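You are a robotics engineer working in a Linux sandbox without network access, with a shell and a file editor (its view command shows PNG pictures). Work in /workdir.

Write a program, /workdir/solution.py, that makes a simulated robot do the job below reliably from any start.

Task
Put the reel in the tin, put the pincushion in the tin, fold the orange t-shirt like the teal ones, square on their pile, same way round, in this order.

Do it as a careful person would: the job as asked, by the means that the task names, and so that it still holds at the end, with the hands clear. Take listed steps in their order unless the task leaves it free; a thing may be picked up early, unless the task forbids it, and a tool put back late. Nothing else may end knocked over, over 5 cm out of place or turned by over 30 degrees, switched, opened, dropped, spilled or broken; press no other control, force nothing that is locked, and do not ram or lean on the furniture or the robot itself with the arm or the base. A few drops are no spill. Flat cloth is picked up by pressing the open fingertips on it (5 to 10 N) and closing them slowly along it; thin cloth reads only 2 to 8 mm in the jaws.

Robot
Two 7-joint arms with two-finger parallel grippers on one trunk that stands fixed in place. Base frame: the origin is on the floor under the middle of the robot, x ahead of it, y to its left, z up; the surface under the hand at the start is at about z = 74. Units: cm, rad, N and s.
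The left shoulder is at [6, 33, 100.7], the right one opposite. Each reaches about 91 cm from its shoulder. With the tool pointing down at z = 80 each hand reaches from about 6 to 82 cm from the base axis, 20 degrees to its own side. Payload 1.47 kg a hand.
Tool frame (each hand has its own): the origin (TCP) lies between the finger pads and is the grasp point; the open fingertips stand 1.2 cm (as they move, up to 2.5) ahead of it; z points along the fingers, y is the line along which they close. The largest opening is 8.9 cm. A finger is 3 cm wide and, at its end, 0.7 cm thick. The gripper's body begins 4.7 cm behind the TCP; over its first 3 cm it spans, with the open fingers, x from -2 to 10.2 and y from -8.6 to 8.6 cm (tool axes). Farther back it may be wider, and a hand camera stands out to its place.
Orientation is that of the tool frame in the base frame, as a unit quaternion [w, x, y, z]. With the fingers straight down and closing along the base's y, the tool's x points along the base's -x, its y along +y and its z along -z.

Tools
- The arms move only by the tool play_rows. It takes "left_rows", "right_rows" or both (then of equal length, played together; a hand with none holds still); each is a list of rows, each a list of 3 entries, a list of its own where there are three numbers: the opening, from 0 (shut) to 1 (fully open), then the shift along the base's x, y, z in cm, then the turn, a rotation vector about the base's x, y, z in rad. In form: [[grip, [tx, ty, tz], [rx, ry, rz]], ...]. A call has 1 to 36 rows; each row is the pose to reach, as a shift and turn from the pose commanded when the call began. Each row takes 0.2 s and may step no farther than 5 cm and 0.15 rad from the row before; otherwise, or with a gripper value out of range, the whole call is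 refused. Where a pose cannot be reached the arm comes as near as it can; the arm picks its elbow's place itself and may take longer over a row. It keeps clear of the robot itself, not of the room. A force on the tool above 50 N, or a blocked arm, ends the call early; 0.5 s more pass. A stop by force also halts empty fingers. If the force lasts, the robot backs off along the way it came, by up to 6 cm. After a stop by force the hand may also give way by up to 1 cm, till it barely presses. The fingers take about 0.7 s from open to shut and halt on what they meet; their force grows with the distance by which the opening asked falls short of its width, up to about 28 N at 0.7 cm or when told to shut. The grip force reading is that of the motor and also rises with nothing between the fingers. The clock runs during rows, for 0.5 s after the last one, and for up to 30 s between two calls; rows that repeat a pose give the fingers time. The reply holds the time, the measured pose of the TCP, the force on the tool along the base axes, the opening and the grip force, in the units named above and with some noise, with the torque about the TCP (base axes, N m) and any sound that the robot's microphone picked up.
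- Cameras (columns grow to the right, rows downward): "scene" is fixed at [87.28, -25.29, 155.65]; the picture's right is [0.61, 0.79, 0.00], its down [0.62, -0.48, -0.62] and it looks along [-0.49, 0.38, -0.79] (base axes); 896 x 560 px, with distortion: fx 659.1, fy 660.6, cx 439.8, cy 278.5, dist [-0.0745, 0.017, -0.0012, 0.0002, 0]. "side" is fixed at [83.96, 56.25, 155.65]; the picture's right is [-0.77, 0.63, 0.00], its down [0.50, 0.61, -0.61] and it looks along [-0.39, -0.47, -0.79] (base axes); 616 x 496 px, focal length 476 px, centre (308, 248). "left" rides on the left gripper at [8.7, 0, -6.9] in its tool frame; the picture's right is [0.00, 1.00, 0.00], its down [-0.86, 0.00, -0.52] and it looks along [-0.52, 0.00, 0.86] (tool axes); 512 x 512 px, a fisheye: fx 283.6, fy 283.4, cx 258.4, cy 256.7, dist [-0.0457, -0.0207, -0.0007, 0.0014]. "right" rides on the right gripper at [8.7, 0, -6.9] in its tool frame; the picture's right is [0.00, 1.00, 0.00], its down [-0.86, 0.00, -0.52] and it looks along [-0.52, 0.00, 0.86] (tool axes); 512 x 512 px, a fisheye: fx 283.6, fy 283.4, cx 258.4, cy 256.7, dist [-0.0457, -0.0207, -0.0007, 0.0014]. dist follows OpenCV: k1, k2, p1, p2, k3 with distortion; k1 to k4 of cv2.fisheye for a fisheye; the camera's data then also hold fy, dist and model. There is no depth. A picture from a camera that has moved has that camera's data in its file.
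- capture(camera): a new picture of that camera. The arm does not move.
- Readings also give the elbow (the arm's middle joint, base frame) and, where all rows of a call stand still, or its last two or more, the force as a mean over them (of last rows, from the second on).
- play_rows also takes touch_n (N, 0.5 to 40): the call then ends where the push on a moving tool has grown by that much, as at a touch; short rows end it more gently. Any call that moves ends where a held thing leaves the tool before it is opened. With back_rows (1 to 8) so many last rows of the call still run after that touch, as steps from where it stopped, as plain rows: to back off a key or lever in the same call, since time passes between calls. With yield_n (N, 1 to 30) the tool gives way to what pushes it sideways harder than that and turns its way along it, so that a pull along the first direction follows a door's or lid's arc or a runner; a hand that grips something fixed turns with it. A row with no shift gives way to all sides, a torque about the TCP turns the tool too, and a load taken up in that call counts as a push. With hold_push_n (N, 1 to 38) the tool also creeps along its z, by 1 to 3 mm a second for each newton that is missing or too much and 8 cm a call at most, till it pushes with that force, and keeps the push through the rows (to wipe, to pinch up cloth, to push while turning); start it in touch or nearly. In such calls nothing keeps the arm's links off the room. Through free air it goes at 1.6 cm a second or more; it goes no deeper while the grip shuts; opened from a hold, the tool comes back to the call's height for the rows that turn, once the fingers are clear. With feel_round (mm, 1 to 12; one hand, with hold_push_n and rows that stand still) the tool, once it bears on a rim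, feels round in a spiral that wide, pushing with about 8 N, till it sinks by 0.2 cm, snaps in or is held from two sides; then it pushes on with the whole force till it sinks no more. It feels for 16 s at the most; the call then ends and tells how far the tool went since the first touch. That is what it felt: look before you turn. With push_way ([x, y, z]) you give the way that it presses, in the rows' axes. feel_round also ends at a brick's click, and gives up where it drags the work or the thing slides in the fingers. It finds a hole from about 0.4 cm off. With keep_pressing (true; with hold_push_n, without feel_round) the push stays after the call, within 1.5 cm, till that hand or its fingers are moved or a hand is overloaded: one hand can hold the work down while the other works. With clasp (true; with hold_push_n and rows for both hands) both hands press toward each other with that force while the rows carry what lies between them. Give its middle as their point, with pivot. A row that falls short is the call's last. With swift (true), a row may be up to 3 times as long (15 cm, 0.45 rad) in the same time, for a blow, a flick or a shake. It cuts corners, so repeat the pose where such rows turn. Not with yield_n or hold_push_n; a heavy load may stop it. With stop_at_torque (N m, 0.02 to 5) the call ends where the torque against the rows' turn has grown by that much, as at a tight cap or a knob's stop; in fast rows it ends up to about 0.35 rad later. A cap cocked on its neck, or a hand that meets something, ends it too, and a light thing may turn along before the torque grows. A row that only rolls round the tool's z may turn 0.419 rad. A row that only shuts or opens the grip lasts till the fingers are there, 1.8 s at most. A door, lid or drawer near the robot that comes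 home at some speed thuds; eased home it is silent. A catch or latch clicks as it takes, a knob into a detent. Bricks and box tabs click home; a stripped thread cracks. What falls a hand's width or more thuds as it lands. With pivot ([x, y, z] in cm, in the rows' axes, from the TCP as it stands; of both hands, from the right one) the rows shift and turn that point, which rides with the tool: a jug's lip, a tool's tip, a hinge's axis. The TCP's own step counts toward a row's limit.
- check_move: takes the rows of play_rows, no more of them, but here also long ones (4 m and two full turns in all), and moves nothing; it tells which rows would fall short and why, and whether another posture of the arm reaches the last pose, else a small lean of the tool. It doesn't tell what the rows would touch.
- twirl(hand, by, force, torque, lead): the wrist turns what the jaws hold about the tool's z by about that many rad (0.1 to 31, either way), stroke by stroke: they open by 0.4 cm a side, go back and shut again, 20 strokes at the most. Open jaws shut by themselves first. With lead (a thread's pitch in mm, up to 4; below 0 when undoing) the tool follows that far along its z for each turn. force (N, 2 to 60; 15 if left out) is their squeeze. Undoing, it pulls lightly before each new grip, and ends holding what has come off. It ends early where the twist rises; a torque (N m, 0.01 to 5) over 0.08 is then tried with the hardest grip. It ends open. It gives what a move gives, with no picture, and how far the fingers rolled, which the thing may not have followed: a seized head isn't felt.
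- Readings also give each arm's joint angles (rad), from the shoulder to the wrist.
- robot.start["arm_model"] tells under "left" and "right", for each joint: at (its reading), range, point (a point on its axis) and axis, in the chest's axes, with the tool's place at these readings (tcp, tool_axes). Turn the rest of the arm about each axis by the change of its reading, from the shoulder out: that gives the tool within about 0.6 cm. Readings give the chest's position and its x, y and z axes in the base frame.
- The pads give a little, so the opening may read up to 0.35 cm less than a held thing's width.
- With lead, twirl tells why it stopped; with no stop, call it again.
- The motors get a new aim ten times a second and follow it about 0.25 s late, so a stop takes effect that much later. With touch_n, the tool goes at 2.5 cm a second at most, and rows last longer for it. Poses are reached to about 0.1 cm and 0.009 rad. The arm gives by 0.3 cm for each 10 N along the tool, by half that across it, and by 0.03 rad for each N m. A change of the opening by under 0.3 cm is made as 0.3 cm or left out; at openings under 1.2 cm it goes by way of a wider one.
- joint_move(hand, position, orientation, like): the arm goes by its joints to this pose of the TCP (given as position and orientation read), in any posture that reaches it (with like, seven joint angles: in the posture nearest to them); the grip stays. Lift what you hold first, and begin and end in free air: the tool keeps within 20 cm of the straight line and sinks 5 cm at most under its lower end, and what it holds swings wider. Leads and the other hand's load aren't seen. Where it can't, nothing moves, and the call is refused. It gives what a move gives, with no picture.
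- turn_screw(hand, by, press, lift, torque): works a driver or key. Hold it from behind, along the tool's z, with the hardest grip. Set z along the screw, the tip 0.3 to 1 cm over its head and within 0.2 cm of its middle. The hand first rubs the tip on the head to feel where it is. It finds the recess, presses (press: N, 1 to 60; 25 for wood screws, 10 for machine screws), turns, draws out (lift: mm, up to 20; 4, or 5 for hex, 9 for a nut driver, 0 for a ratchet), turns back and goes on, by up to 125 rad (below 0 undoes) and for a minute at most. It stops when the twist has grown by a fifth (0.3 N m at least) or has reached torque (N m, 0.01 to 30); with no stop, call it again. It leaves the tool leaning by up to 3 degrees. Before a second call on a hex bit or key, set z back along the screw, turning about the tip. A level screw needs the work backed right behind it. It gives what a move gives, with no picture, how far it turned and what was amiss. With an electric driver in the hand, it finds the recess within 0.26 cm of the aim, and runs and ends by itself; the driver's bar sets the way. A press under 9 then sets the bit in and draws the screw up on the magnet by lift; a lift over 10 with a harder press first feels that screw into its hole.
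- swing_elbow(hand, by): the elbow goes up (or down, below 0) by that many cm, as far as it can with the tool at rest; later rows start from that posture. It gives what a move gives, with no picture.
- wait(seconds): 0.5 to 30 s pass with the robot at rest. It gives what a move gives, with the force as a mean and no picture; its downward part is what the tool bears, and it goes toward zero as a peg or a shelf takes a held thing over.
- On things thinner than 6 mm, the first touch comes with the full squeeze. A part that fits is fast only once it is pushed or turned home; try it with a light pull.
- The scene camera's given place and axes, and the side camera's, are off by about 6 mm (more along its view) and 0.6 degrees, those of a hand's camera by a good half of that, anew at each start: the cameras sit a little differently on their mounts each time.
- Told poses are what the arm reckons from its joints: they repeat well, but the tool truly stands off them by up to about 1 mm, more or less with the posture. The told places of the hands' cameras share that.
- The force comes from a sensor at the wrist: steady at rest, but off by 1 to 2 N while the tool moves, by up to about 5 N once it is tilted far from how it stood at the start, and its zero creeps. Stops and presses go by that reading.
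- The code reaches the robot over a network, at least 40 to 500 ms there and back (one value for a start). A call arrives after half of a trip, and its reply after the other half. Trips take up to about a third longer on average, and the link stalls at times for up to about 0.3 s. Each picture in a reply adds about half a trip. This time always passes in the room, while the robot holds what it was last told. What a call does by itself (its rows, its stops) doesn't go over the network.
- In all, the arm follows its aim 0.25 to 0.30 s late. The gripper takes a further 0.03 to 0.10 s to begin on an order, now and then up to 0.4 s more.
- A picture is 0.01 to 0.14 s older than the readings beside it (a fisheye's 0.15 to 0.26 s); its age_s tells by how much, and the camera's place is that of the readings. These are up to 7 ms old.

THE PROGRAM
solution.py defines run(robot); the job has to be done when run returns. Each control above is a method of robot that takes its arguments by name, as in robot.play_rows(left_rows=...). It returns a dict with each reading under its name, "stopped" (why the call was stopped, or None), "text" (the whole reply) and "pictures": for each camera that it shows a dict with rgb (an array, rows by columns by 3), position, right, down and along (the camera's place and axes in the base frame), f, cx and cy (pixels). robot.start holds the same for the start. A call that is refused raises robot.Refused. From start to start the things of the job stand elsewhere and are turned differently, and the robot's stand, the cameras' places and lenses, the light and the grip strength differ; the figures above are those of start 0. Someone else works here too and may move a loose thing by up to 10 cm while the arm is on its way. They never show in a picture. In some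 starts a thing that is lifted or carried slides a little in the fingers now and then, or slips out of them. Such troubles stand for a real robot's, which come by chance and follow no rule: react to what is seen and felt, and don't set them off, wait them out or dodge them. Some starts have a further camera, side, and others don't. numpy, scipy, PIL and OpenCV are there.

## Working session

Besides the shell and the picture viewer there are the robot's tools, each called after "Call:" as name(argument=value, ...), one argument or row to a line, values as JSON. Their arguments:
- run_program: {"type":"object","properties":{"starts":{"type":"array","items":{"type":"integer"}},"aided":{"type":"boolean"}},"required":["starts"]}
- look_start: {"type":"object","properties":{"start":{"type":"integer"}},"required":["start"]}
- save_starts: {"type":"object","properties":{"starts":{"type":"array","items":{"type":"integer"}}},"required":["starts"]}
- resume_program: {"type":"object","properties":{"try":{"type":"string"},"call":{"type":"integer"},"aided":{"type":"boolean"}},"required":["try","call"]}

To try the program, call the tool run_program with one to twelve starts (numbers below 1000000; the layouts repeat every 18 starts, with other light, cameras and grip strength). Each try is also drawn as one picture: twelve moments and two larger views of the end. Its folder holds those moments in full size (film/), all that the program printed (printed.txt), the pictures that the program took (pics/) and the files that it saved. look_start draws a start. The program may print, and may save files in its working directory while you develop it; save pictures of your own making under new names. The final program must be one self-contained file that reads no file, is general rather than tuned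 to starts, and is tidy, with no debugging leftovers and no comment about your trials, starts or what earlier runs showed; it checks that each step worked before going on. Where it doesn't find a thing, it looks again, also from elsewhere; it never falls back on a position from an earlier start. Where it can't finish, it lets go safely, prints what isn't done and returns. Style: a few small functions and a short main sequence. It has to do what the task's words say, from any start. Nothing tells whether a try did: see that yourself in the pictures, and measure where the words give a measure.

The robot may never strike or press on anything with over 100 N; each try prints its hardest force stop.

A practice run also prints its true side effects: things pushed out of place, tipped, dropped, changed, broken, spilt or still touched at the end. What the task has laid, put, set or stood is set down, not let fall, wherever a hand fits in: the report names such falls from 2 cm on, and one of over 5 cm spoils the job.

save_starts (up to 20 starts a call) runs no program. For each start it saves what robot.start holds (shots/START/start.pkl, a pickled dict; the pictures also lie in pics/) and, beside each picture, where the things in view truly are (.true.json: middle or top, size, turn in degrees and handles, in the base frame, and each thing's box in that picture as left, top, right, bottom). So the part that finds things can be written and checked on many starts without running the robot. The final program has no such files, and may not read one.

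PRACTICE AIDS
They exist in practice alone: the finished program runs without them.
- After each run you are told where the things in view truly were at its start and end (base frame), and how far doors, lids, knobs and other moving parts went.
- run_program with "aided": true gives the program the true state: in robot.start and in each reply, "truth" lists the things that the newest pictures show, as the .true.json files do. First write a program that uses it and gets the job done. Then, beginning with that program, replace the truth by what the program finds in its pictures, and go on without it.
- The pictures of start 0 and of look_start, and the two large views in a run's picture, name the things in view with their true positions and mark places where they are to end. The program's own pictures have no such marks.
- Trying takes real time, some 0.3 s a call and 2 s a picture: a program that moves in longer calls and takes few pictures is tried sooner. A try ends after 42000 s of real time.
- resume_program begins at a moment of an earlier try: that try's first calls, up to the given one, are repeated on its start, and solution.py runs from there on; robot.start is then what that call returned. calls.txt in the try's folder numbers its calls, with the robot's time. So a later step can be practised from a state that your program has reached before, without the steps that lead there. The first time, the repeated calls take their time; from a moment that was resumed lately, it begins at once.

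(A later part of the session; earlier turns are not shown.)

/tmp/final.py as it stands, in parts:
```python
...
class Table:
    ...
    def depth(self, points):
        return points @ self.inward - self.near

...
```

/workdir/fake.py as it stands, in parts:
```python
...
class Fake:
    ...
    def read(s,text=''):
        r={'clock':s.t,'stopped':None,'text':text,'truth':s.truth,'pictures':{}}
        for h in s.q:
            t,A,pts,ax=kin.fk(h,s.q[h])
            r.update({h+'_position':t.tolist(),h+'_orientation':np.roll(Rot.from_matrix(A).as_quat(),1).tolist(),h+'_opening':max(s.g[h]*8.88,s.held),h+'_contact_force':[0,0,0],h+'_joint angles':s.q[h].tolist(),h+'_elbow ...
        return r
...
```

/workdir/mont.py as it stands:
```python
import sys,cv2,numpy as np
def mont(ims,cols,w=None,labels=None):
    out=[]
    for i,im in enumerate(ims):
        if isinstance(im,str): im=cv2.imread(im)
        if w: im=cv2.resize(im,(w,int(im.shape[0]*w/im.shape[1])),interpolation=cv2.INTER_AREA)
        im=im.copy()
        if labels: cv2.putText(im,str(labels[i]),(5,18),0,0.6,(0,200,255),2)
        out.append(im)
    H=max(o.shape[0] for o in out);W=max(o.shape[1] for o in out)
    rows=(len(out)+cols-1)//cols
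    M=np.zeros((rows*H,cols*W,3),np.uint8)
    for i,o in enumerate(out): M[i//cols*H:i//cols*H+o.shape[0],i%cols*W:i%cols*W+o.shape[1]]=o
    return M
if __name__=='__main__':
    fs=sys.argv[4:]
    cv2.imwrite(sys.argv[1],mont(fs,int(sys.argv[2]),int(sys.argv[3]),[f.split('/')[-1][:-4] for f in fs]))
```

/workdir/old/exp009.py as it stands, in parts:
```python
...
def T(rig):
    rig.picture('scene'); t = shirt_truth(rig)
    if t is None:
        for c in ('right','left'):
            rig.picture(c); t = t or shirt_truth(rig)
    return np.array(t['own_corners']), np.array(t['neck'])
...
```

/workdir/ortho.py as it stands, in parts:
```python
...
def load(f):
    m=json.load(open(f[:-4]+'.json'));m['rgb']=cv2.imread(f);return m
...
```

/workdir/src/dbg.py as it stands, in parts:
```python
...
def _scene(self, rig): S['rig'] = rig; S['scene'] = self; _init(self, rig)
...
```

```bash
cd /workdir; cat lay.py; python3 - <<'E'
import pickle,numpy as np
G={};exec(''.join(open(f'src/{n}.py').read() for n in ('a_motion','b_vision','c_tin','d_shape')),G)
L=pickle.load(open('layouts.pkl','rb'))
for i in range(18):
    o=L[i];tb=G['Table'].__new__(G['Table']);tb.inward=o['inward'];tb.near=o['near'];tb.left=G['across'](tb.inward)
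    sc=type('S',(),{})();sc.table=tb;sc.last={n:G['Thing'](*o[n]) for n in('tin','pile')}
    f,l=G['choose_lanes'](sc)
    def rel(p,w): 
        w=w*np.sign(w@tb.inward) if abs(w@tb.inward)>.01 else w
        return f"s{p@tb.left:4.0f} d{tb.depth(p):3.0f} a{G['angle'](tb.inward,w):4.0f}"
    print(i,f"near {tb.near:.0f} ang {G['angle'](np.array([1,0,0.]),tb.inward):4.0f} | pile",rel(sc.last['pile'].middle,sc.last['pile'].way),'| tin',rel(sc.last['tin'].middle,sc.last['tin'].way),'| lane',rel(f.origin,f.way),'short',G['shortfall'](f),'' if f is l else rel(l.origin,l.way), list(o.keys()) if i==0 else '')
E
```

```text
from tv import *
from mont import mont
L=pickle.load(open('layouts.pkl','rb'))
S=2.6
def px(p): return (int((75-p[1])*S),int((115-p[0])*S))
def poly(im,P,c,t=1): cv2.polylines(im,[np.array([px(p) for p in P])],True,c,t,cv2.LINE_AA)
def rect(m,w,a,b): return [m+w*a/2*i+across(w)*b/2*j for i,j in((1,1),(1,-1),(-1,-1),(-1,1))]
def draw(i):
    o=L[i];im=np.full((int(115*S),int(170*S),3),255,'u1')
    inw=o['inward'];l=across(inw)
    poly(im,[inw*o['near']+l*200,inw*o['near']-l*200],(0,0,0))
    for h,c in(('left',(0,0,255)),('right',(255,0,0))):
        for r in(72,82): cv2.circle(im,px(SHOULDER[h]),int(r*S),c,1,cv2.LINE_AA)
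        cv2.circle(im,px(SHOULDER[h]),3,c,-1)
    poly(im,rect(*o['tin']),(160,60,0),2);poly(im,rect(*o['pile']),(120,160,0),2)
    cv2.line(im,px(o['pile'][0]),px(o['pile'][0]+o['pile'][1]*11),(120,160,0),2)
    T=truth(i)
    if 'shirt' in T:
        poly(im,T['shirt']['corners'],(0,120,255),1);cv2.circle(im,px(T['shirt']['own_corners'][3]),3,(0,120,255),-1)
    return im
if __name__=='__main__':
    cv2.imwrite('view/m.png',mont([draw(i) for i in range(18)],4,None,list(range(18))))
0 near 42 ang    0 | pile s -37 d 36 a  34 | tin s  35 d 16 a  32 | lane s  -1 d 40 a  -0 short 0  ['inward', 'near', 'tin', 'pile']
1 near 42 ang    0 | pile s -35 d 34 a  26 | tin s  43 d 18 a  42 | lane s  -1 d 40 a  -0 short 0  
2 near 47 ang  -42 | pile s -27 d 36 a -33 | tin s  37 d 22 a  15 | lane s   8 d 40 a  -0 short 18 s  39 d 26 a -90 
3 near 42 ang    1 | pile s  -2 d 32 a  19 | tin s  59 d 23 a -29 | lane s  31 d 40 a  -0 short 7  
4 near 52 ang  -44 | pile s -26 d 37 a -26 | tin s  39 d 14 a  46 | lane s   8 d 40 a  -0 short 23 s  37 d 24 a -90 
5 near 47 ang    0 | pile s -22 d 33 a  11 | tin s  34 d 23 a -69 | lane s   9 d 40 a   0 short 0  
6 near 42 ang    0 | pile s -36 d 35 a -11 | tin s  16 d 11 a  -2 | lane s  -4 d 40 a  -0 short 0  
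7 near 42 ang    0 | pile s -17 d 27 a -20 | tin s  47 d 13 a  26 | lane s  17 d 40 a  -0 short 0  
8 near 47 ang    1 | pile s  -4 d 30 a  33 | tin s  57 d 15 a   3 | lane s  31 d 40 a  -0 short 11  
9 near 42 ang    0 | pile s -42 d 22 a  24 | tin s  25 d 34 a  13 | lane s  -7 d 40 a   0 short 0  
10 near 48 ang    0 | pile s -21 d 28 a  -5 | tin s  53 d 18 a   8 | lane s  12 d 40 a   0 short 1  
11 near 46 ang  -42 | pile s -29 d 31 a -11 | tin s  31 d 22 a  12 | lane s   3 d 40 a  -0 short 18 s  40 d 26 a -90 
12 near 42 ang    0 | pile s -31 d 32 a  29 | tin s  36 d 18 a  71 | lane s   3 d 40 a   0 short 0  
13 near 42 ang    0 | pile s -27 d 19 a  10 | tin s  57 d 19 a  -1 | lane s   8 d 40 a  -0 short 0  
14 near 42 ang    0 | pile s  -4 d 29 a   4 | tin s  51 d 18 a -67 | lane s  27 d 40 a   0 short 3  
15 near 47 ang    0 | pile s -27 d 20 a  34 | tin s  36 d 29 a -61 | lane s   8 d 40 a   0 short 0  
16 near 42 ang    0 | pile s -38 d 35 a -15 | tin s  29 d 23 a -35 | lane s  -4 d 40 a   0 short 0  
17 near 42 ang    0 | pile s -32 d 23 a   0 | tin s  31 d 28 a -63 | lane s   5 d 40 a  -0 short 0  
```

```bash
cd /workdir; cat st2.py ortho.py; ls runs/014_start0 | head -100 | tr '\n' ' '; grep -n -A28 'def fold_side\|def side' old/exp009.py | head -80
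```

```text
"""st2.py out run cols half cell pattern starts... : ortho hand pictures whose caller matches, one row per start"""
import sys,glob,json,cv2,re
from ortho import *
out,run,cols,half,cell,pat=sys.argv[1:7];cols=int(cols)
ims=[];labs=[]
for s in sys.argv[7:]:
    fs=[f for f in sorted(glob.glob(f'runs/{run}_start{s}/c*_*t.png')) if re.search(pat,' '.join(json.load(open(f[:-4]+'.json'))['who']))][-cols:]
    row=[]
    for f in fs:
        m=load(f);T=m.get('truth');z=74.8;c=None
        if T: c=np.array(T['centre']);z=79.3 if 'check_pile' in str(m['who']) else 75.2 if 'bundle' in str(m['who']) else 74.8
        row.append(ortho(f,float(half),float(cell),z,c))
    labs+=[s+' '+f.split('/')[-1][:4] for f in fs]+['']*(cols-len(fs))
    ims+=row+[np.zeros((10,10,3),np.uint8)]*(cols-len(fs))
cv2.imwrite(out,mont(ims,cols*int(__import__('os').environ.get('K',1)),None,labs))
"""ortho.py out cols half cell file... : top-down redraw of hand pictures with truth marks"""
import sys,cv2,json,numpy as np
from mont import mont
G={};exec(open('/workdir/src/a_motion.py').read()+open('/workdir/src/b_vision.py').read(),G)
def load(f):
    m=json.load(open(f[:-4]+'.json'));m['rgb']=cv2.imread(f);return m
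def ortho(f,half=32,cell=.15,z=74.6,c=None):
    m=load(f);T=m.get('truth')
    if c is None:
        c=np.array(m['position'])+np.array(m['along'])*(m['position'][2]-74)/max(-m['along'][2],.3)
        if T and T['neck'][2]>70:c=np.array(T['centre'])
    v=G['Map'](m,G['at'](c,z),half,cell,rows=(-1,0,0),columns=(0,-1,0));im=v.rgb.copy()
    if T:
        for k,p in enumerate(T['own_corners']+[T['neck']]):
            i=((np.array(p)-v.origin)@v.axes.T/v.cell).astype(int);cv2.putText(im,'0123N'[k],(int(i[1])-4,int(i[0])+4),0,.45,(255,255,255),1)
    return im
if __name__=='__main__':
    fs=sys.argv[5:]
    cv2.imwrite(sys.argv[1],mont([ortho(f,float(sys.argv[3]),float(sys.argv[4])) for f in fs],int(sys.argv[2]),None,[f.split('/')[-2][9:]+' '+f.split('/')[-1][:4] for f in fs]))
c003_left.json c003_left.png c004_right.json c004_right.png c006_left.json c006_left.png c008_left.json c008_left.png c010_left.json c010_left.png c011_left.json c011_left.png c013_left.json c013_left.png c018_left.json c018_left.png c025_left.json c025_left.png c027_left.json c027_left.png c029_left.json c029_left.png c031_right.json c031_right.png c033_left.json c033_left.png c034_left.json c034_left.png c036_left.json c036_left.png c041_left.json c041_left.png c048_left.json c048_left.png c050_left.json c050_left.png c052_right.json c052_right.png c054_left.json c054_left.png c056_left.json c056_left.png c058_right.json c058_right.png c063_right.json c063_right.png c065_right.json c065_right.png c067_scene.json c067_scene.png c071_right.json c071_right.png c079_right.json c079_right.png c085_scene.json c085_scene.png c091_scene.json c091_scene.png c093_right.json c093_right.png c100_right.json c100_right.png c106_right.json c106_right.png c113_right.json c113_right.png c115_right.json c115_right.png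 c122_right.json c122_right.png c124_right.json c124_right.png c131_scene.json c131_scene.png c133_right.json c133_right.png c134_scene.json c134_scene.png c136_left.json c136_left.png calls.txt film film.png log.txt pics printed.txt solution.py 98:def fold_sides(rig, scene, lane, V):
99-    cloth, rim = look_at_shirt(scene, lane.spot(22, 0)); oc, nk = T(rig)
100-    frame = fit(HALF, rim, Frame((oc[0]+oc[1])/2, nk-(oc[0]+oc[1])/2))
101-    res = np.percentile(abs(outside(HALF, frame.local(rim))), [50,80,95])
102-    log('FLAT', lane.local(frame.hem).round(1), (frame.way@lane.left).round(2), 'corners', frame.local(oc).round(1).tolist(), 'neck', frame.local(nk).round(1), 'res', res.round(1))
103-    if frame.local(nk)[0] < 34: raise Failed('flap not out')
104-    for kind, sg in zip(V[2], (-1,1,-1,1) if V[2]=='SSHH' else (-1,-1,1,1)):
105-        q = frame.local(oc); S = kind == 'S'; a, e = q[(3 if sg<0 else 2) if S else (0 if sg<0 else 1)]
106-        if e*sg < 11: log('ALREADY IN', kind, a, e); continue
107-        if S: fold_over(rig, frame, a, e, 9.2+(abs(e)-25.5)/2*0, V)
108-        else: fold_over(rig, frame, a+2, e, V[3]-(16-abs(e))/2, V)
109-        cloth, rim = look_at_shirt(scene, frame.spot(22, 0), nearest_hand(frame.spot(20, sg*6)), height=40); oc, nk = T(rig); log('AFTER', kind, frame.local(oc).round(1).tolist(), oc[:,2], frame.local(nk).round(1))
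110-    return frame, cloth
111-def fold_across(rig, scene, frame, cloth, V):
112-    late(); q = frame.local(cloth); mid = [(lambda y:(y.max()+y.min())/2)(q[abs(q[:,0]-a)<2][:,1]) for a in (8,33)]
113-    way = level(frame.spot(33,mid[1])-frame.spot(8,mid[0])); frame = Frame(frame.spot(8,mid[0])-8*way, way)
114-    q = frame.local(cloth); frame = Frame(frame.spot(q[abs(q[:,1])<3][:,0].min(),0), way); q = frame.local(cloth)
115-    log('STRIP', frame.hem.round(1), way.round(2), q[:,0].max(), [np.ptp(q[abs(q[:,0]-a)<1][:,1]).round(1) for a in (3,12,21,30,37)])
116-    if V[4] == 'H':
117-        start, end, d = frame.spot(2.2, 0), frame.spot(39-2.2-1, 0), way; h = nearest_hand(start, end)
118-        def turn_at(p, s): return (s == 0 and squared(h, p, -way, -way)) or squared(h, p, -way, outward(h,p), 15) or facing(h,p)
119-        ok = pinch(rig, {h: (start, turn_at(start+5*UP, 0), 0*UP)}, 6.)
120-    else:
121-        start, end, d = frame.spot(35.5, 0), frame.spot(4, 0), -way; h = nearest_hand(start, end); cam = beside(h, start, way)
122-        def turn_at(p, s): return squared(h, p, cam, outward(h,p)) or facing(h,p)
123-        ok = pinch(rig, {h: (start, turn_at(start+5*UP, 0), d)}, 6.)
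124-    log('cross pinch', ok, rig.opening(h)); T(rig)
125-    W = arc(start, end, turn_at, 2.8); p = W[-1][0]
126-    rig.move({h: W[:3]}, step=3.6); T(rig)
```

```bash
cd /workdir; python3 st2.py view/m.png 014 5 28 .19 'see_strip|see_bundle' 0 1 5 6 7 15; python3 mont.py 2>/dev/null; python3 - <<'E'
import cv2
from mont import mont
ims=[cv2.resize(cv2.imread(f'shots/{i}/pics/000_scene.png'),None,fx=.5,fy=.5,interpolation=cv2.INTER_AREA) for i in (0,2,3,4,5,8,9,10,13)]
cv2.imwrite('view/m2.png',mont(ims,3,None,[0,2,3,4,5,8,9,10,13]))
E
```

```text
(no output)
```

View /workdir/view/m.png

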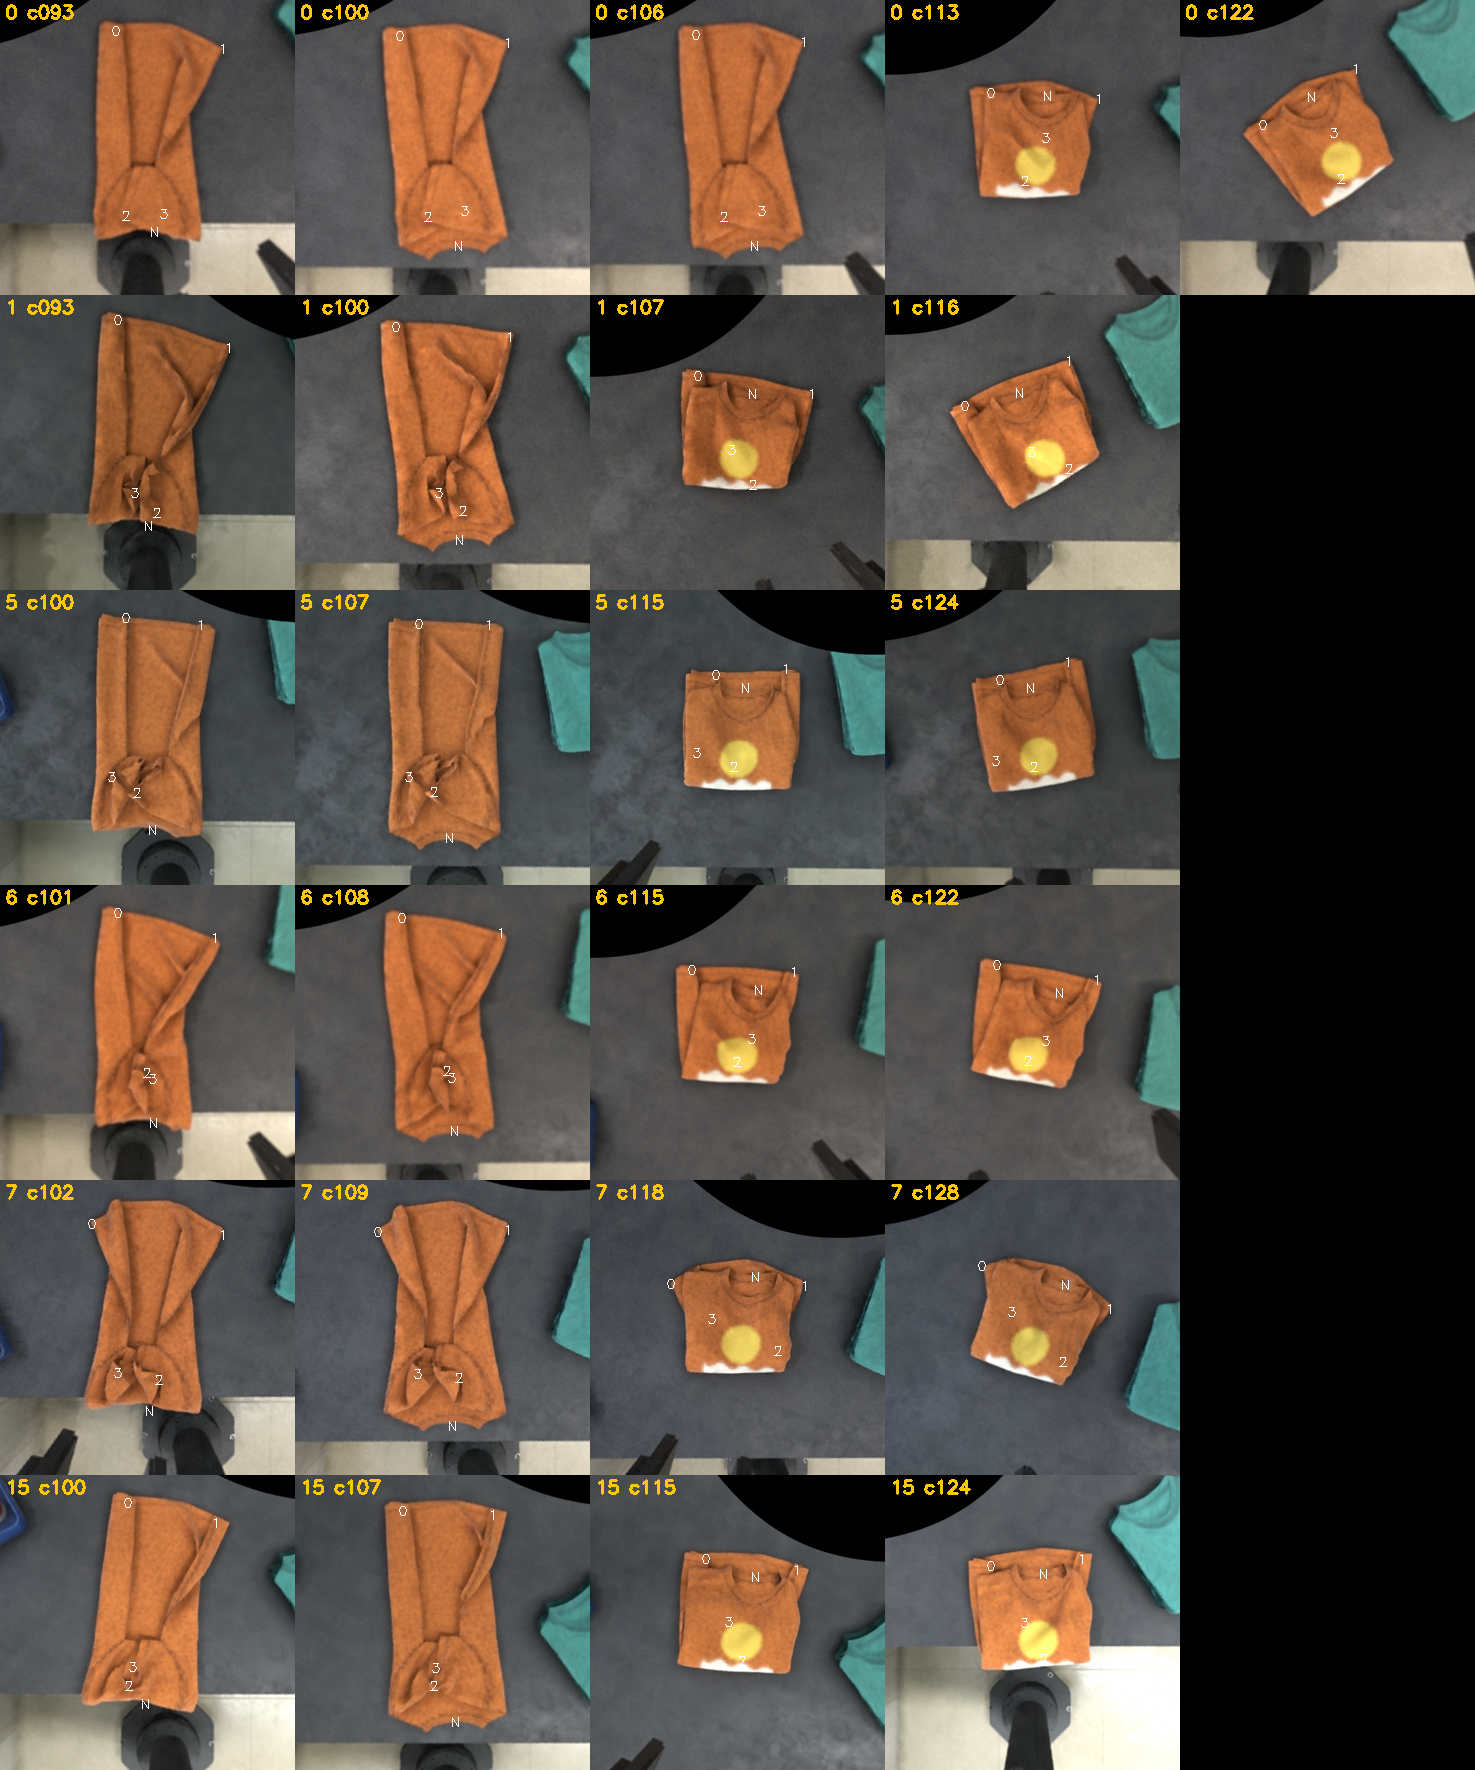

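View /workdir/view/m2.png

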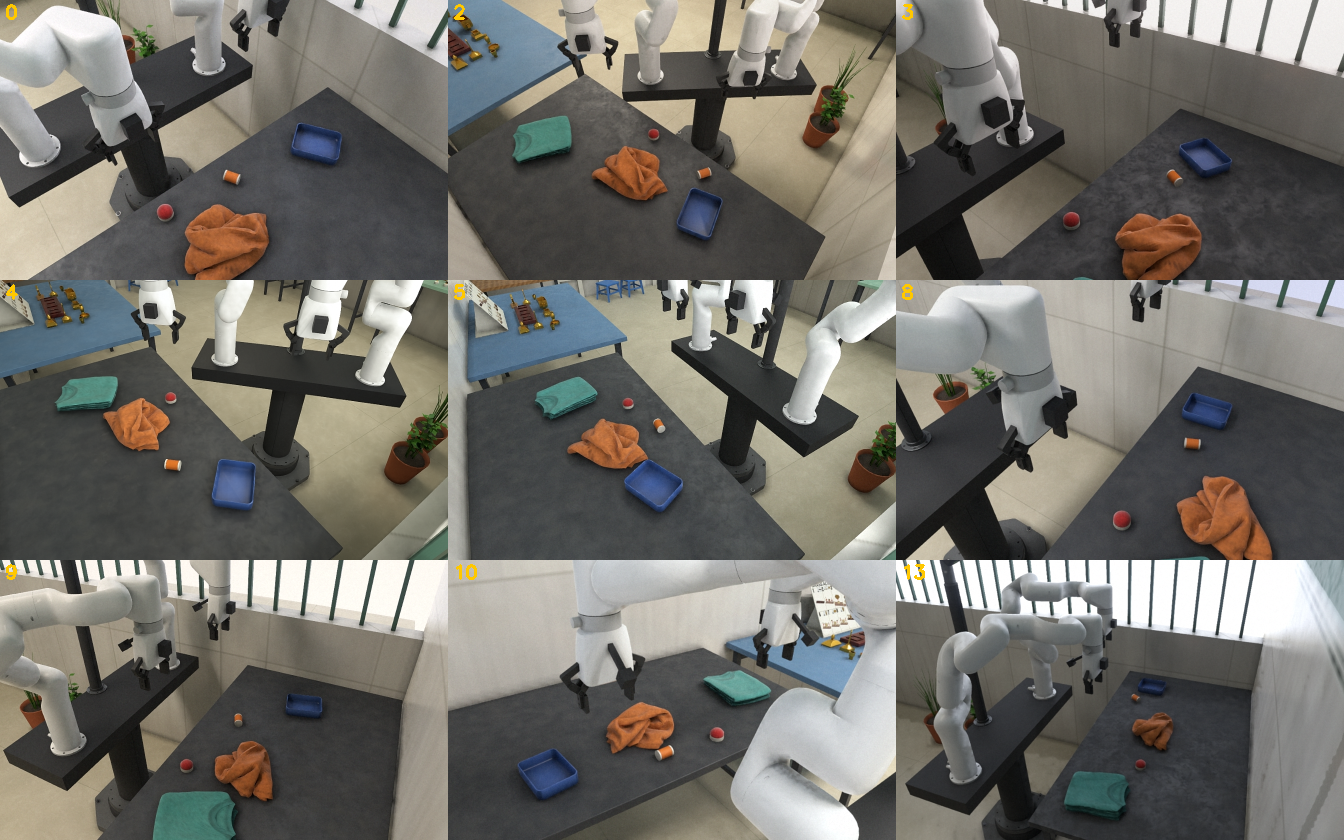

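```bash
cd /workdir; for s in 9 16; do grep '^M' runs/014_start$s/log.txt | cut -c1-150 | tail -14; done; python3 - <<'E'
import cv2,glob,json
from mont import mont
ims=[];labs=[]
for s in (9,16):
    for f in sorted(glob.glob(f'runs/014_start{s}/c*_scene.png')):
        m=json.load(open(f[:-4]+'.json'))
        print(f,m['who'])
        ims.append(cv2.imread(f));labs.append(f[-20:])
ims=[cv2.resize(i,None,fx=.55,fy=.55,interpolation=cv2.INTER_AREA) for i in ims]
cv2.imwrite('view/m2.png',mont(ims,3,None,labs))
E
python3 st2.py view/m.png 009 6 28 .2 'fold_sides' 0 15 16 1 12
```

```text
M side [2.5,-15.6]
M grip False [3.18]
M side [32.5,-23.3]
M grip True [0.49]
M side [2.5,14.8]
M grip True [0.28]
M side [32.0,25.1]
M strip t266 (s-8.5 d40.6 a169) [10.7,11.8,12.9,14.7,15.8] [10.1,11.5,12.1,16.7,16.0] L [41.5,43.2,41.4]
M grip True [0.45]
M side [29.5,-22.3]
M strip t287 (s-7.2 d40.9 a180) [10.7,10.9,10.5,10.4,10.2] [10.1,11.5,11.3,10.2,9.8] L [43.6,42.2,42.8]
M slide (s-7.1 d22.9 a180) (s-5.2 d29.9 a180)
M strip t300 (s-4.7 d46.6 a-178) [12.6,12.1,10.4,10.0,9.9] [12.0,12.9,12.1,10.6,10.1] L [43.4,42.2,42.8]
M grip True [0.45, 0.45]
M tip [58.0,11.8,97.8] S2,h1 [[67.2,16.1,96.2],[60.1,17.4,119.2]]
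M other True 0.76 0.32
M hem t212 22.3
M grip True [0.27, 0.44]
M flat t235 False (s-10.5 d36.8 a163) [[15.6,-7.9],[12.0,-13.3],[17.3,10.0],[13.2,6.9],[6.4,13.0]] z79.4
M hem t235 25.3
M grip True [0.44, 0.48]
M flat t258 False (s-7.6 d37.6 a175) [[16.5,-10.3],[10.8,-14.2],[28.6,7.1],[14.6,7.9],[8.3,12.8]] z79.5
M hem t258 None
M flap ('left', 1) [75.3,6.4,75.0] o 0.48 S3 [64.6,-14.1,76.6]
M tip [58.6,6.5,92.0] S2,h1 [[64.4,17.2,94.6],[58.0,17.1,125.7]]
M other True 0.32 0.4
M hem t311 23.5
M grip True [0.23, 0.36]
runs/014_start9/c083_scene.png ['snap:1418', 'open_by_sleeves:1024', 'lay_out:1109']
runs/014_start9/c101_scene.png ['snap:1418', '_hem_first:1448', 'fold_sides:1185']
runs/014_start9/c106_scene.png ['snap:1418', 'fold_side:1169', 'fold_sides:1185']
runs/014_start9/c113_scene.png ['snap:1418', '_hem_first:1448', 'fold_sides:1185']
runs/014_start9/c119_scene.png ['snap:1418', 'fold_side:1169', 'fold_sides:1185']
runs/014_start9/c127_scene.png ['snap:1418', 'fold_side:1169', 'fold_sides:1185']
runs/014_start16/c088_scene.png ['snap:1418', 'open_by_sleeves:1024', 'lay_out:1109']
runs/014_start16/c111_scene.png ['snap:1418', 'open_by_sleeves:1024', 'lay_out:1109']
runs/014_start16/c153_scene.png ['snap:1418', 'open_by_sleeves:1024', 'lay_out:1109']
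```

View /workdir/view/m2.png

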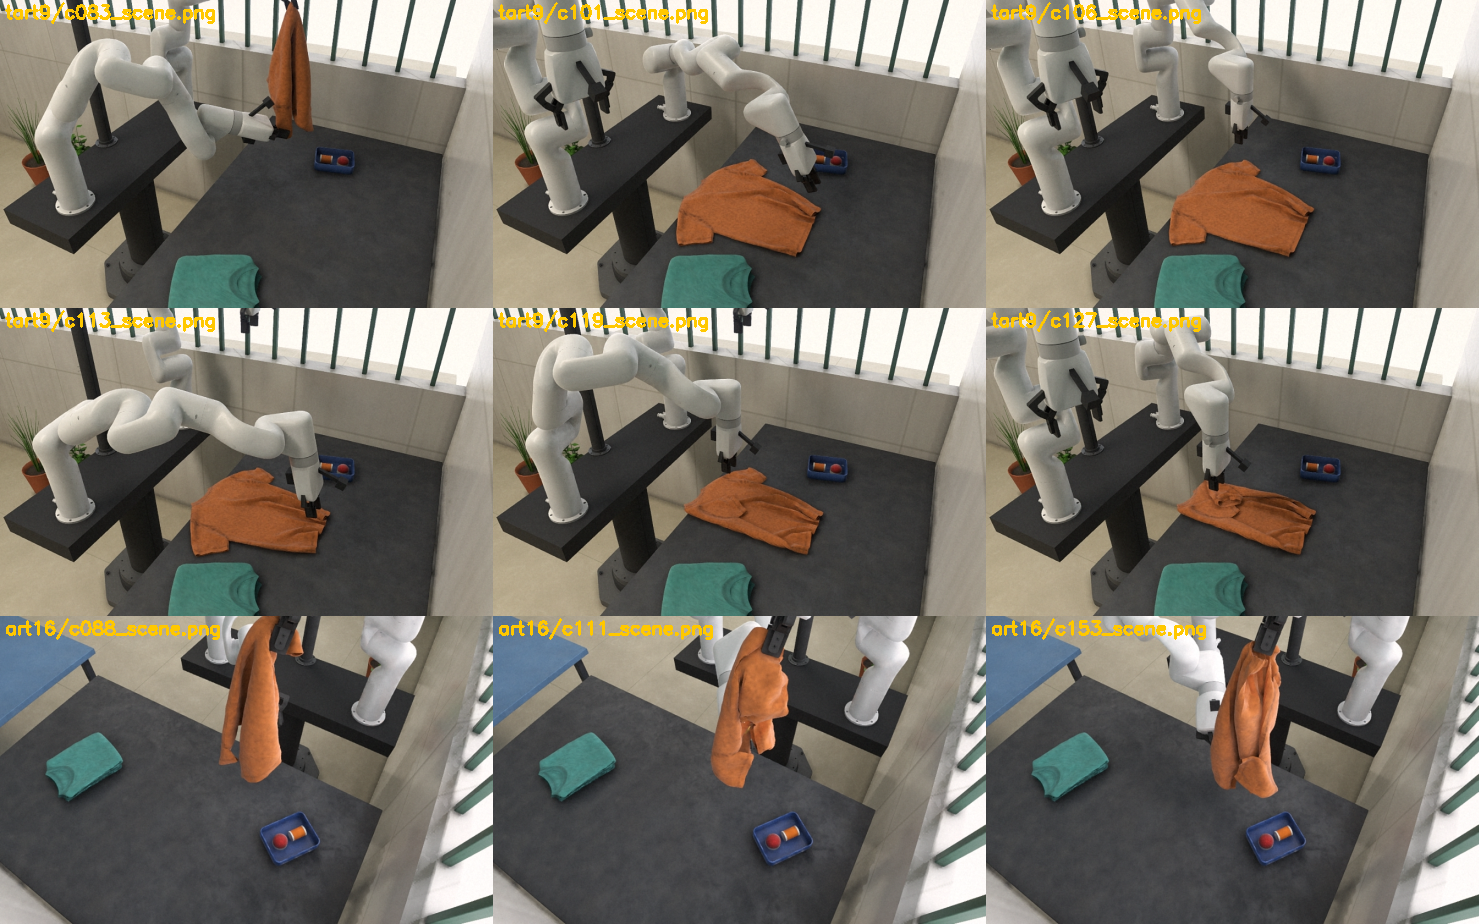

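View /workdir/view/m.png

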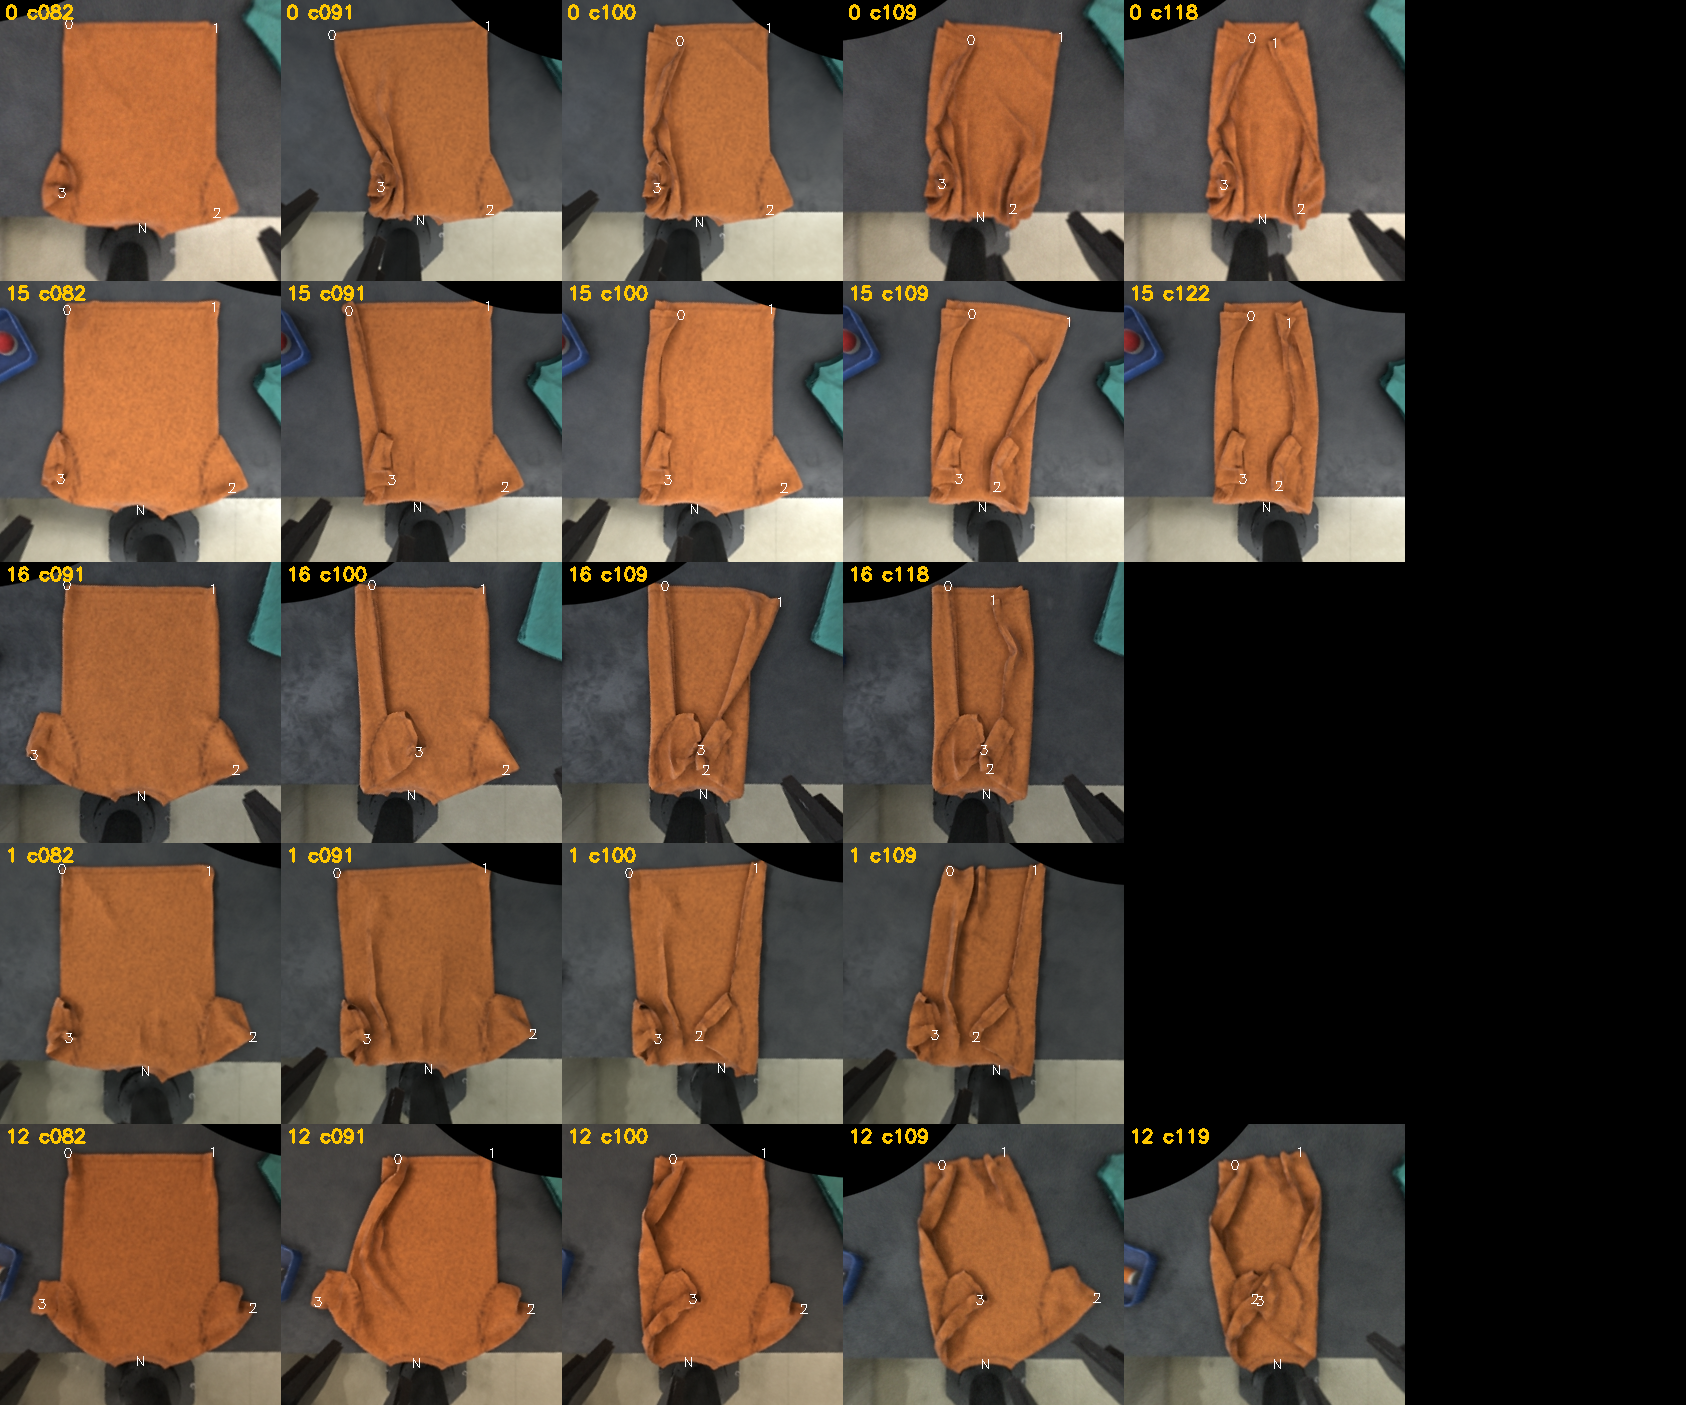

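```bash
cd /workdir; python3 - <<'E'
import json,glob,numpy as np,re
np.set_printoptions(suppress=True,linewidth=200)
for s in (0,1,3,5,6,7,15,2,11):
    fs=sorted(glob.glob(f'runs/014_start{s}/c*.json'));P0=None
    for f in fs:
        m=json.load(open(f));T=m.get('truth');w=' '.join(m['who'])
        if not T: continue
        P=np.array(T['own_corners']+[T['neck']])
        if 'lay_out' in w and 'look_at' in w: P0=P
        elif 'fold_side:' in w or ('see_strip' in w and 'fold_sides' in w):
            o=(P0[0]+P0[1])/2;l=(P0[1]-P0[0])[:2];l/=np.linalg.norm(l);a=np.array([l[1],-l[0]])
            if a@(P0[4]-o)[:2]<0:a=-a
            q=lambda P:np.stack([(P-o)[:,:2]@a,(P-o)[:,:2]@l],1).round(1)
            if P0 is not None and 'z' not in dir() or z is not P0: print(s,'flat',q(P0).tolist());z=P0
            print('   ',f[-14:-5],q(P).tolist(),(P[:2,2]-74).round(1))
E
sed -n 60,97p old/exp009.py; grep -n 'VAR' old/exp009.py | head -3 | cut -c1-700
```

```text
0 flat [[0.0, -15.0], [0.0, 15.0], [33.6, 23.8], [33.5, -22.7], [40.5, -0.5]]
    085_scene [[1.3, -6.2], [-0.0, 14.9], [33.7, 23.9], [36.3, 2.7], [39.9, 0.4]] [0.6 0.6]
    091_scene [[1.4, -6.0], [5.6, 14.2], [36.7, -5.4], [36.4, 1.9], [40.0, -0.1]] [0.6 0.9]
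    093_right [[1.4, -6.0], [5.6, 14.2], [36.7, -5.4], [36.4, 1.9], [39.9, -0.1]] [0.6 0.9]
1 flat [[0.0, -14.8], [0.0, 14.8], [35.4, 21.1], [33.9, -23.3], [40.3, 0.6]]
    085_scene [[0.7, -6.2], [0.0, 14.8], [35.4, 21.1], [34.0, 0.3], [40.0, 0.7]] [0.7 1.2]
    091_scene [[0.9, -5.4], [6.6, 15.5], [37.7, 0.9], [33.7, -3.2], [39.9, -0.9]] [0.7 1.2]
    c093_left [[0.9, -5.4], [6.6, 15.5], [37.7, 0.9], [33.7, -3.2], [40.0, -0.9]] [0.7 1.1]
3 flat [[0.0, -15.8], [0.0, 15.8], [33.7, 23.9], [33.8, -22.7], [41.5, 0.1]]
    100_scene [[4.6, -11.2], [0.1, 15.3], [33.8, 24.1], [32.8, 0.3], [41.5, 0.2]] [0.2 0.2]
    106_scene [[4.5, -11.1], [0.8, 7.5], [31.4, -1.0], [33.0, 0.4], [41.4, 1.6]] [0.2 0.7]
    c108_left [[4.5, -11.1], [0.8, 7.5], [31.4, -1.0], [33.0, 0.4], [41.4, 1.6]] [0.2 0.7]
5 flat [[-0.0, -14.9], [0.0, 14.9], [32.7, 24.4], [32.8, -22.2], [40.9, 0.4]]
    092_scene [[0.2, -4.3], [0.0, 15.2], [32.7, 24.4], [29.7, -4.9], [40.7, 0.6]] [1.7 0.8]
    098_scene [[0.3, -3.9], [1.8, 10.3], [33.6, -2.3], [30.5, -7.0], [40.7, 0.5]] [1.7 1.1]
    c100_left [[0.3, -3.9], [1.8, 10.3], [33.6, -2.3], [30.5, -7.0], [40.7, 0.5]] [1.7 1.1]
6 flat [[0.0, -14.6], [-0.0, 14.6], [29.6, 22.3], [31.8, -19.5], [40.9, 0.9]]
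    093_scene [[0.5, -6.5], [-0.0, 14.6], [29.6, 22.3], [32.5, 2.8], [40.8, 1.0]] [0.6 1.7]
    099_scene [[0.8, -5.2], [5.8, 13.1], [31.3, -0.1], [32.4, 1.0], [40.7, 0.9]] [0.6 1. ]
    101_right [[0.8, -5.2], [5.8, 13.1], [31.3, -0.1], [32.4, 1.0], [40.7, 0.9]] [0.6 1. ]
7 flat [[-0.0, -15.1], [-0.0, 15.1], [33.1, 24.7], [30.6, -16.3], [40.4, 1.0]]
    094_scene [[4.9, -11.7], [0.2, 14.6], [33.1, 24.8], [32.8, -2.7], [40.1, 1.3]] [0.2 0.2]
    100_scene [[4.8, -11.7], [6.6, 13.3], [34.2, 1.4], [32.9, -6.4], [40.2, -0.4]] [0.2 0.2]
    c102_left [[4.8, -11.7], [6.6, 13.3], [34.2, 1.4], [32.9, -6.4], [40.2, -0.4]] [0.2 0.2]
15 flat [[-0.0, -14.8], [0.0, 14.8], [32.6, 26.1], [29.5, -16.9], [40.3, 2.1]]
    092_scene [[1.1, -5.1], [-0.0, 14.4], [32.7, 26.2], [32.4, 0.0], [39.9, 2.5]] [0.6 1.4]
    098_scene [[1.4, -4.1], [5.3, 12.6], [36.1, -4.0], [32.6, -3.3], [39.6, -1.0]] [0.6 1.1]
    c100_left [[1.4, -4.1], [5.3, 12.6], [36.1, -4.0], [32.6, -3.3], [39.6, -1.0]] [0.6 1.1]
2 flat [[0.0, -14.3], [0.0, 14.3], [32.8, 17.2], [33.8, -17.4], [39.0, -1.3]]
    106_scene [[1.0, -10.0], [0.2, 13.9], [32.8, 17.5], [35.6, -2.1], [37.8, 0.7]] [0.7 1.1]
    112_scene [[1.2, -9.5], [2.8, 9.2], [31.3, 1.6], [34.8, -2.3], [38.5, 0.7]] [0.7 2.4]
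    114_right [[1.2, -9.5], [2.8, 9.2], [31.3, 1.6], [34.8, -2.3], [38.5, 0.7]] [0.7 2.4]
11 flat [[0.0, -13.9], [0.0, 13.9], [31.5, 15.6], [34.4, -15.1], [41.3, -2.0]]
    110_scene [[1.1, -11.1], [0.3, 13.2], [31.5, 16.2], [35.4, -0.4], [41.7, -0.4]] [1.7 1.2]
    116_scene [[1.2, -10.7], [2.3, 9.8], [32.0, 5.0], [35.4, -0.4], [41.7, -0.1]] [1.8 1.8]
    118_right [[1.2, -10.7], [2.3, 9.8], [32.0, 5.0], [35.4, -0.4], [41.7, -0.1]] [1.8 1.8]
    now = Frame((c['left']+c['right'])/2, across(c['left']-c['right'])); g = 2.8
    if now.way @ lane.way < .7 or gap(c['left'], c['right']) < 18: raise Failed('hem not flat')
    p = {h: c[h]+now.way*2+now.left*SIDE[h]*g for h in HANDS}
    aims = {h: (p[h], astride(h, p[h], -now.way) or facing(h, p[h]+6*UP), now.left*SIDE[h]) for h in HANDS}
    if not pinch(rig, aims, g+1.6): log('PINCH MISSED'); raise Failed('hem pinch missed')
    T(rig); span = min(gap(p['left'], p['right'])+2, 32-2*g); cam = {h: table.inward for h in HANDS}
    d0 = table.depth(now.hem); goal = HEM_DEPTH-2; d = min(deepest(table, lane, span, 2), goal); log('pull to', d, 'span', span)
    lead = nearest_hand(lane.hem); shift = table.left*SIDE[lead]*(goal-d)*(.45 if how == 'slant' else .15)
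    start = Frame(lane.hem-shift, lane.way)
    if how in ('drape', 'slant'):
        rig.move(spread(table, start, span, cam, [(d0-4, 10), (2, 36), (-6, 32)]), step=4.6); T(rig)
        rig.move(spread(table, start, span, cam, [(-5, 18), (4, 7), (14, 1.5), (d, .8)] if d > 16 else [(-5, 18), (4, 7), (d, .8)]), step=4)
    else:
        rig.move(spread(table, start, span, cam, [(d0-4, 10), (2, 46)]), step=4.6); T(rig)
        if how == 'direct': rig.move(spread(table, start, span, cam, [(2, 39), (d-6, 4), (d, .8)]), step=4)
        else: rig.move(spread(table, start, span, cam, [(0, 40), (12, 27), (5, 17), (d-2, 2), (d, .8)]), step=4)
    T(rig)
    if d < goal-1 and how != 'zigzag':
        h = OTHER[lead]; here = table.spot(start.hem@table.left+SIDE[lead]*span/2, d); there = here+table.inward*(goal-d)+shift
        rig.move({h: [(None,None,3.), (rig.place(h)+3*UP-table.inward*0,None,4.), (rig.place(h)+12*UP+table.left*SIDE[h]*4,None,None)],
                  lead: [carrying(lead, here+(there-here)*t, .8, table.inward) for t in (.05, .3, 1)]}, step=4); T(rig)
        let_go(rig, [lead], 4.4, lambda h: table.inward*0)
    else: let_go(rig, HANDS, 4.4, lambda h: table.inward*0)
    if how == 'zigzag': pull_middle(rig, scene, lane)
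def fold_over(rig, frame, along, edge, fold, V):
    late(); g = V[5]; d = -np.sign(edge)*frame.left; w = abs(edge)-fold
    start = frame.spot(along, edge)+g*d; end = frame.spot(along, edge)+d*(2*w-g-1.3); h = nearest_hand(start, end)
    log('FOLD', h, np.round([along, edge, fold], 1))
    def turn_at(p, s): return Rot.from_rotvec(across(d)*np.radians(40*s*(V[1]==2)))*(upright(h,p,d) or facing(h,p))
    for k in range(2):
        if pinch(rig, {h: (start, turn_at(start+6*UP, 0), d)}, g+1.5+k): break
        log('PINCH MISSED'); start = start+d*1.
    W = arc(start, end, turn_at, 1.9 if V[1]==2 else 1.5); p, R, _ = W[-1]
    rig.move({h: W}, step=3.6); T(rig); W = [(None,None,3.5)]
    if V[1] == 1: W += [(p+d*4+UP*.3,None,None,2), (p+d*4+UP*8,None,None)]
    elif V[1] == 0: W += [(p+UP*8,None,None)]
    else: W += [(p-R.apply(UP)*3+d*2,None,None),(p+d*5+UP*9,None,None)]
    rig.move({h: W}, step=3.6)
1:VAR = { # pull, release, order, xf, cross, g
14:    rig = Rig(robot); w = which(robot); V = VAR.get(w, VAR[0]); log('variant', V)
```

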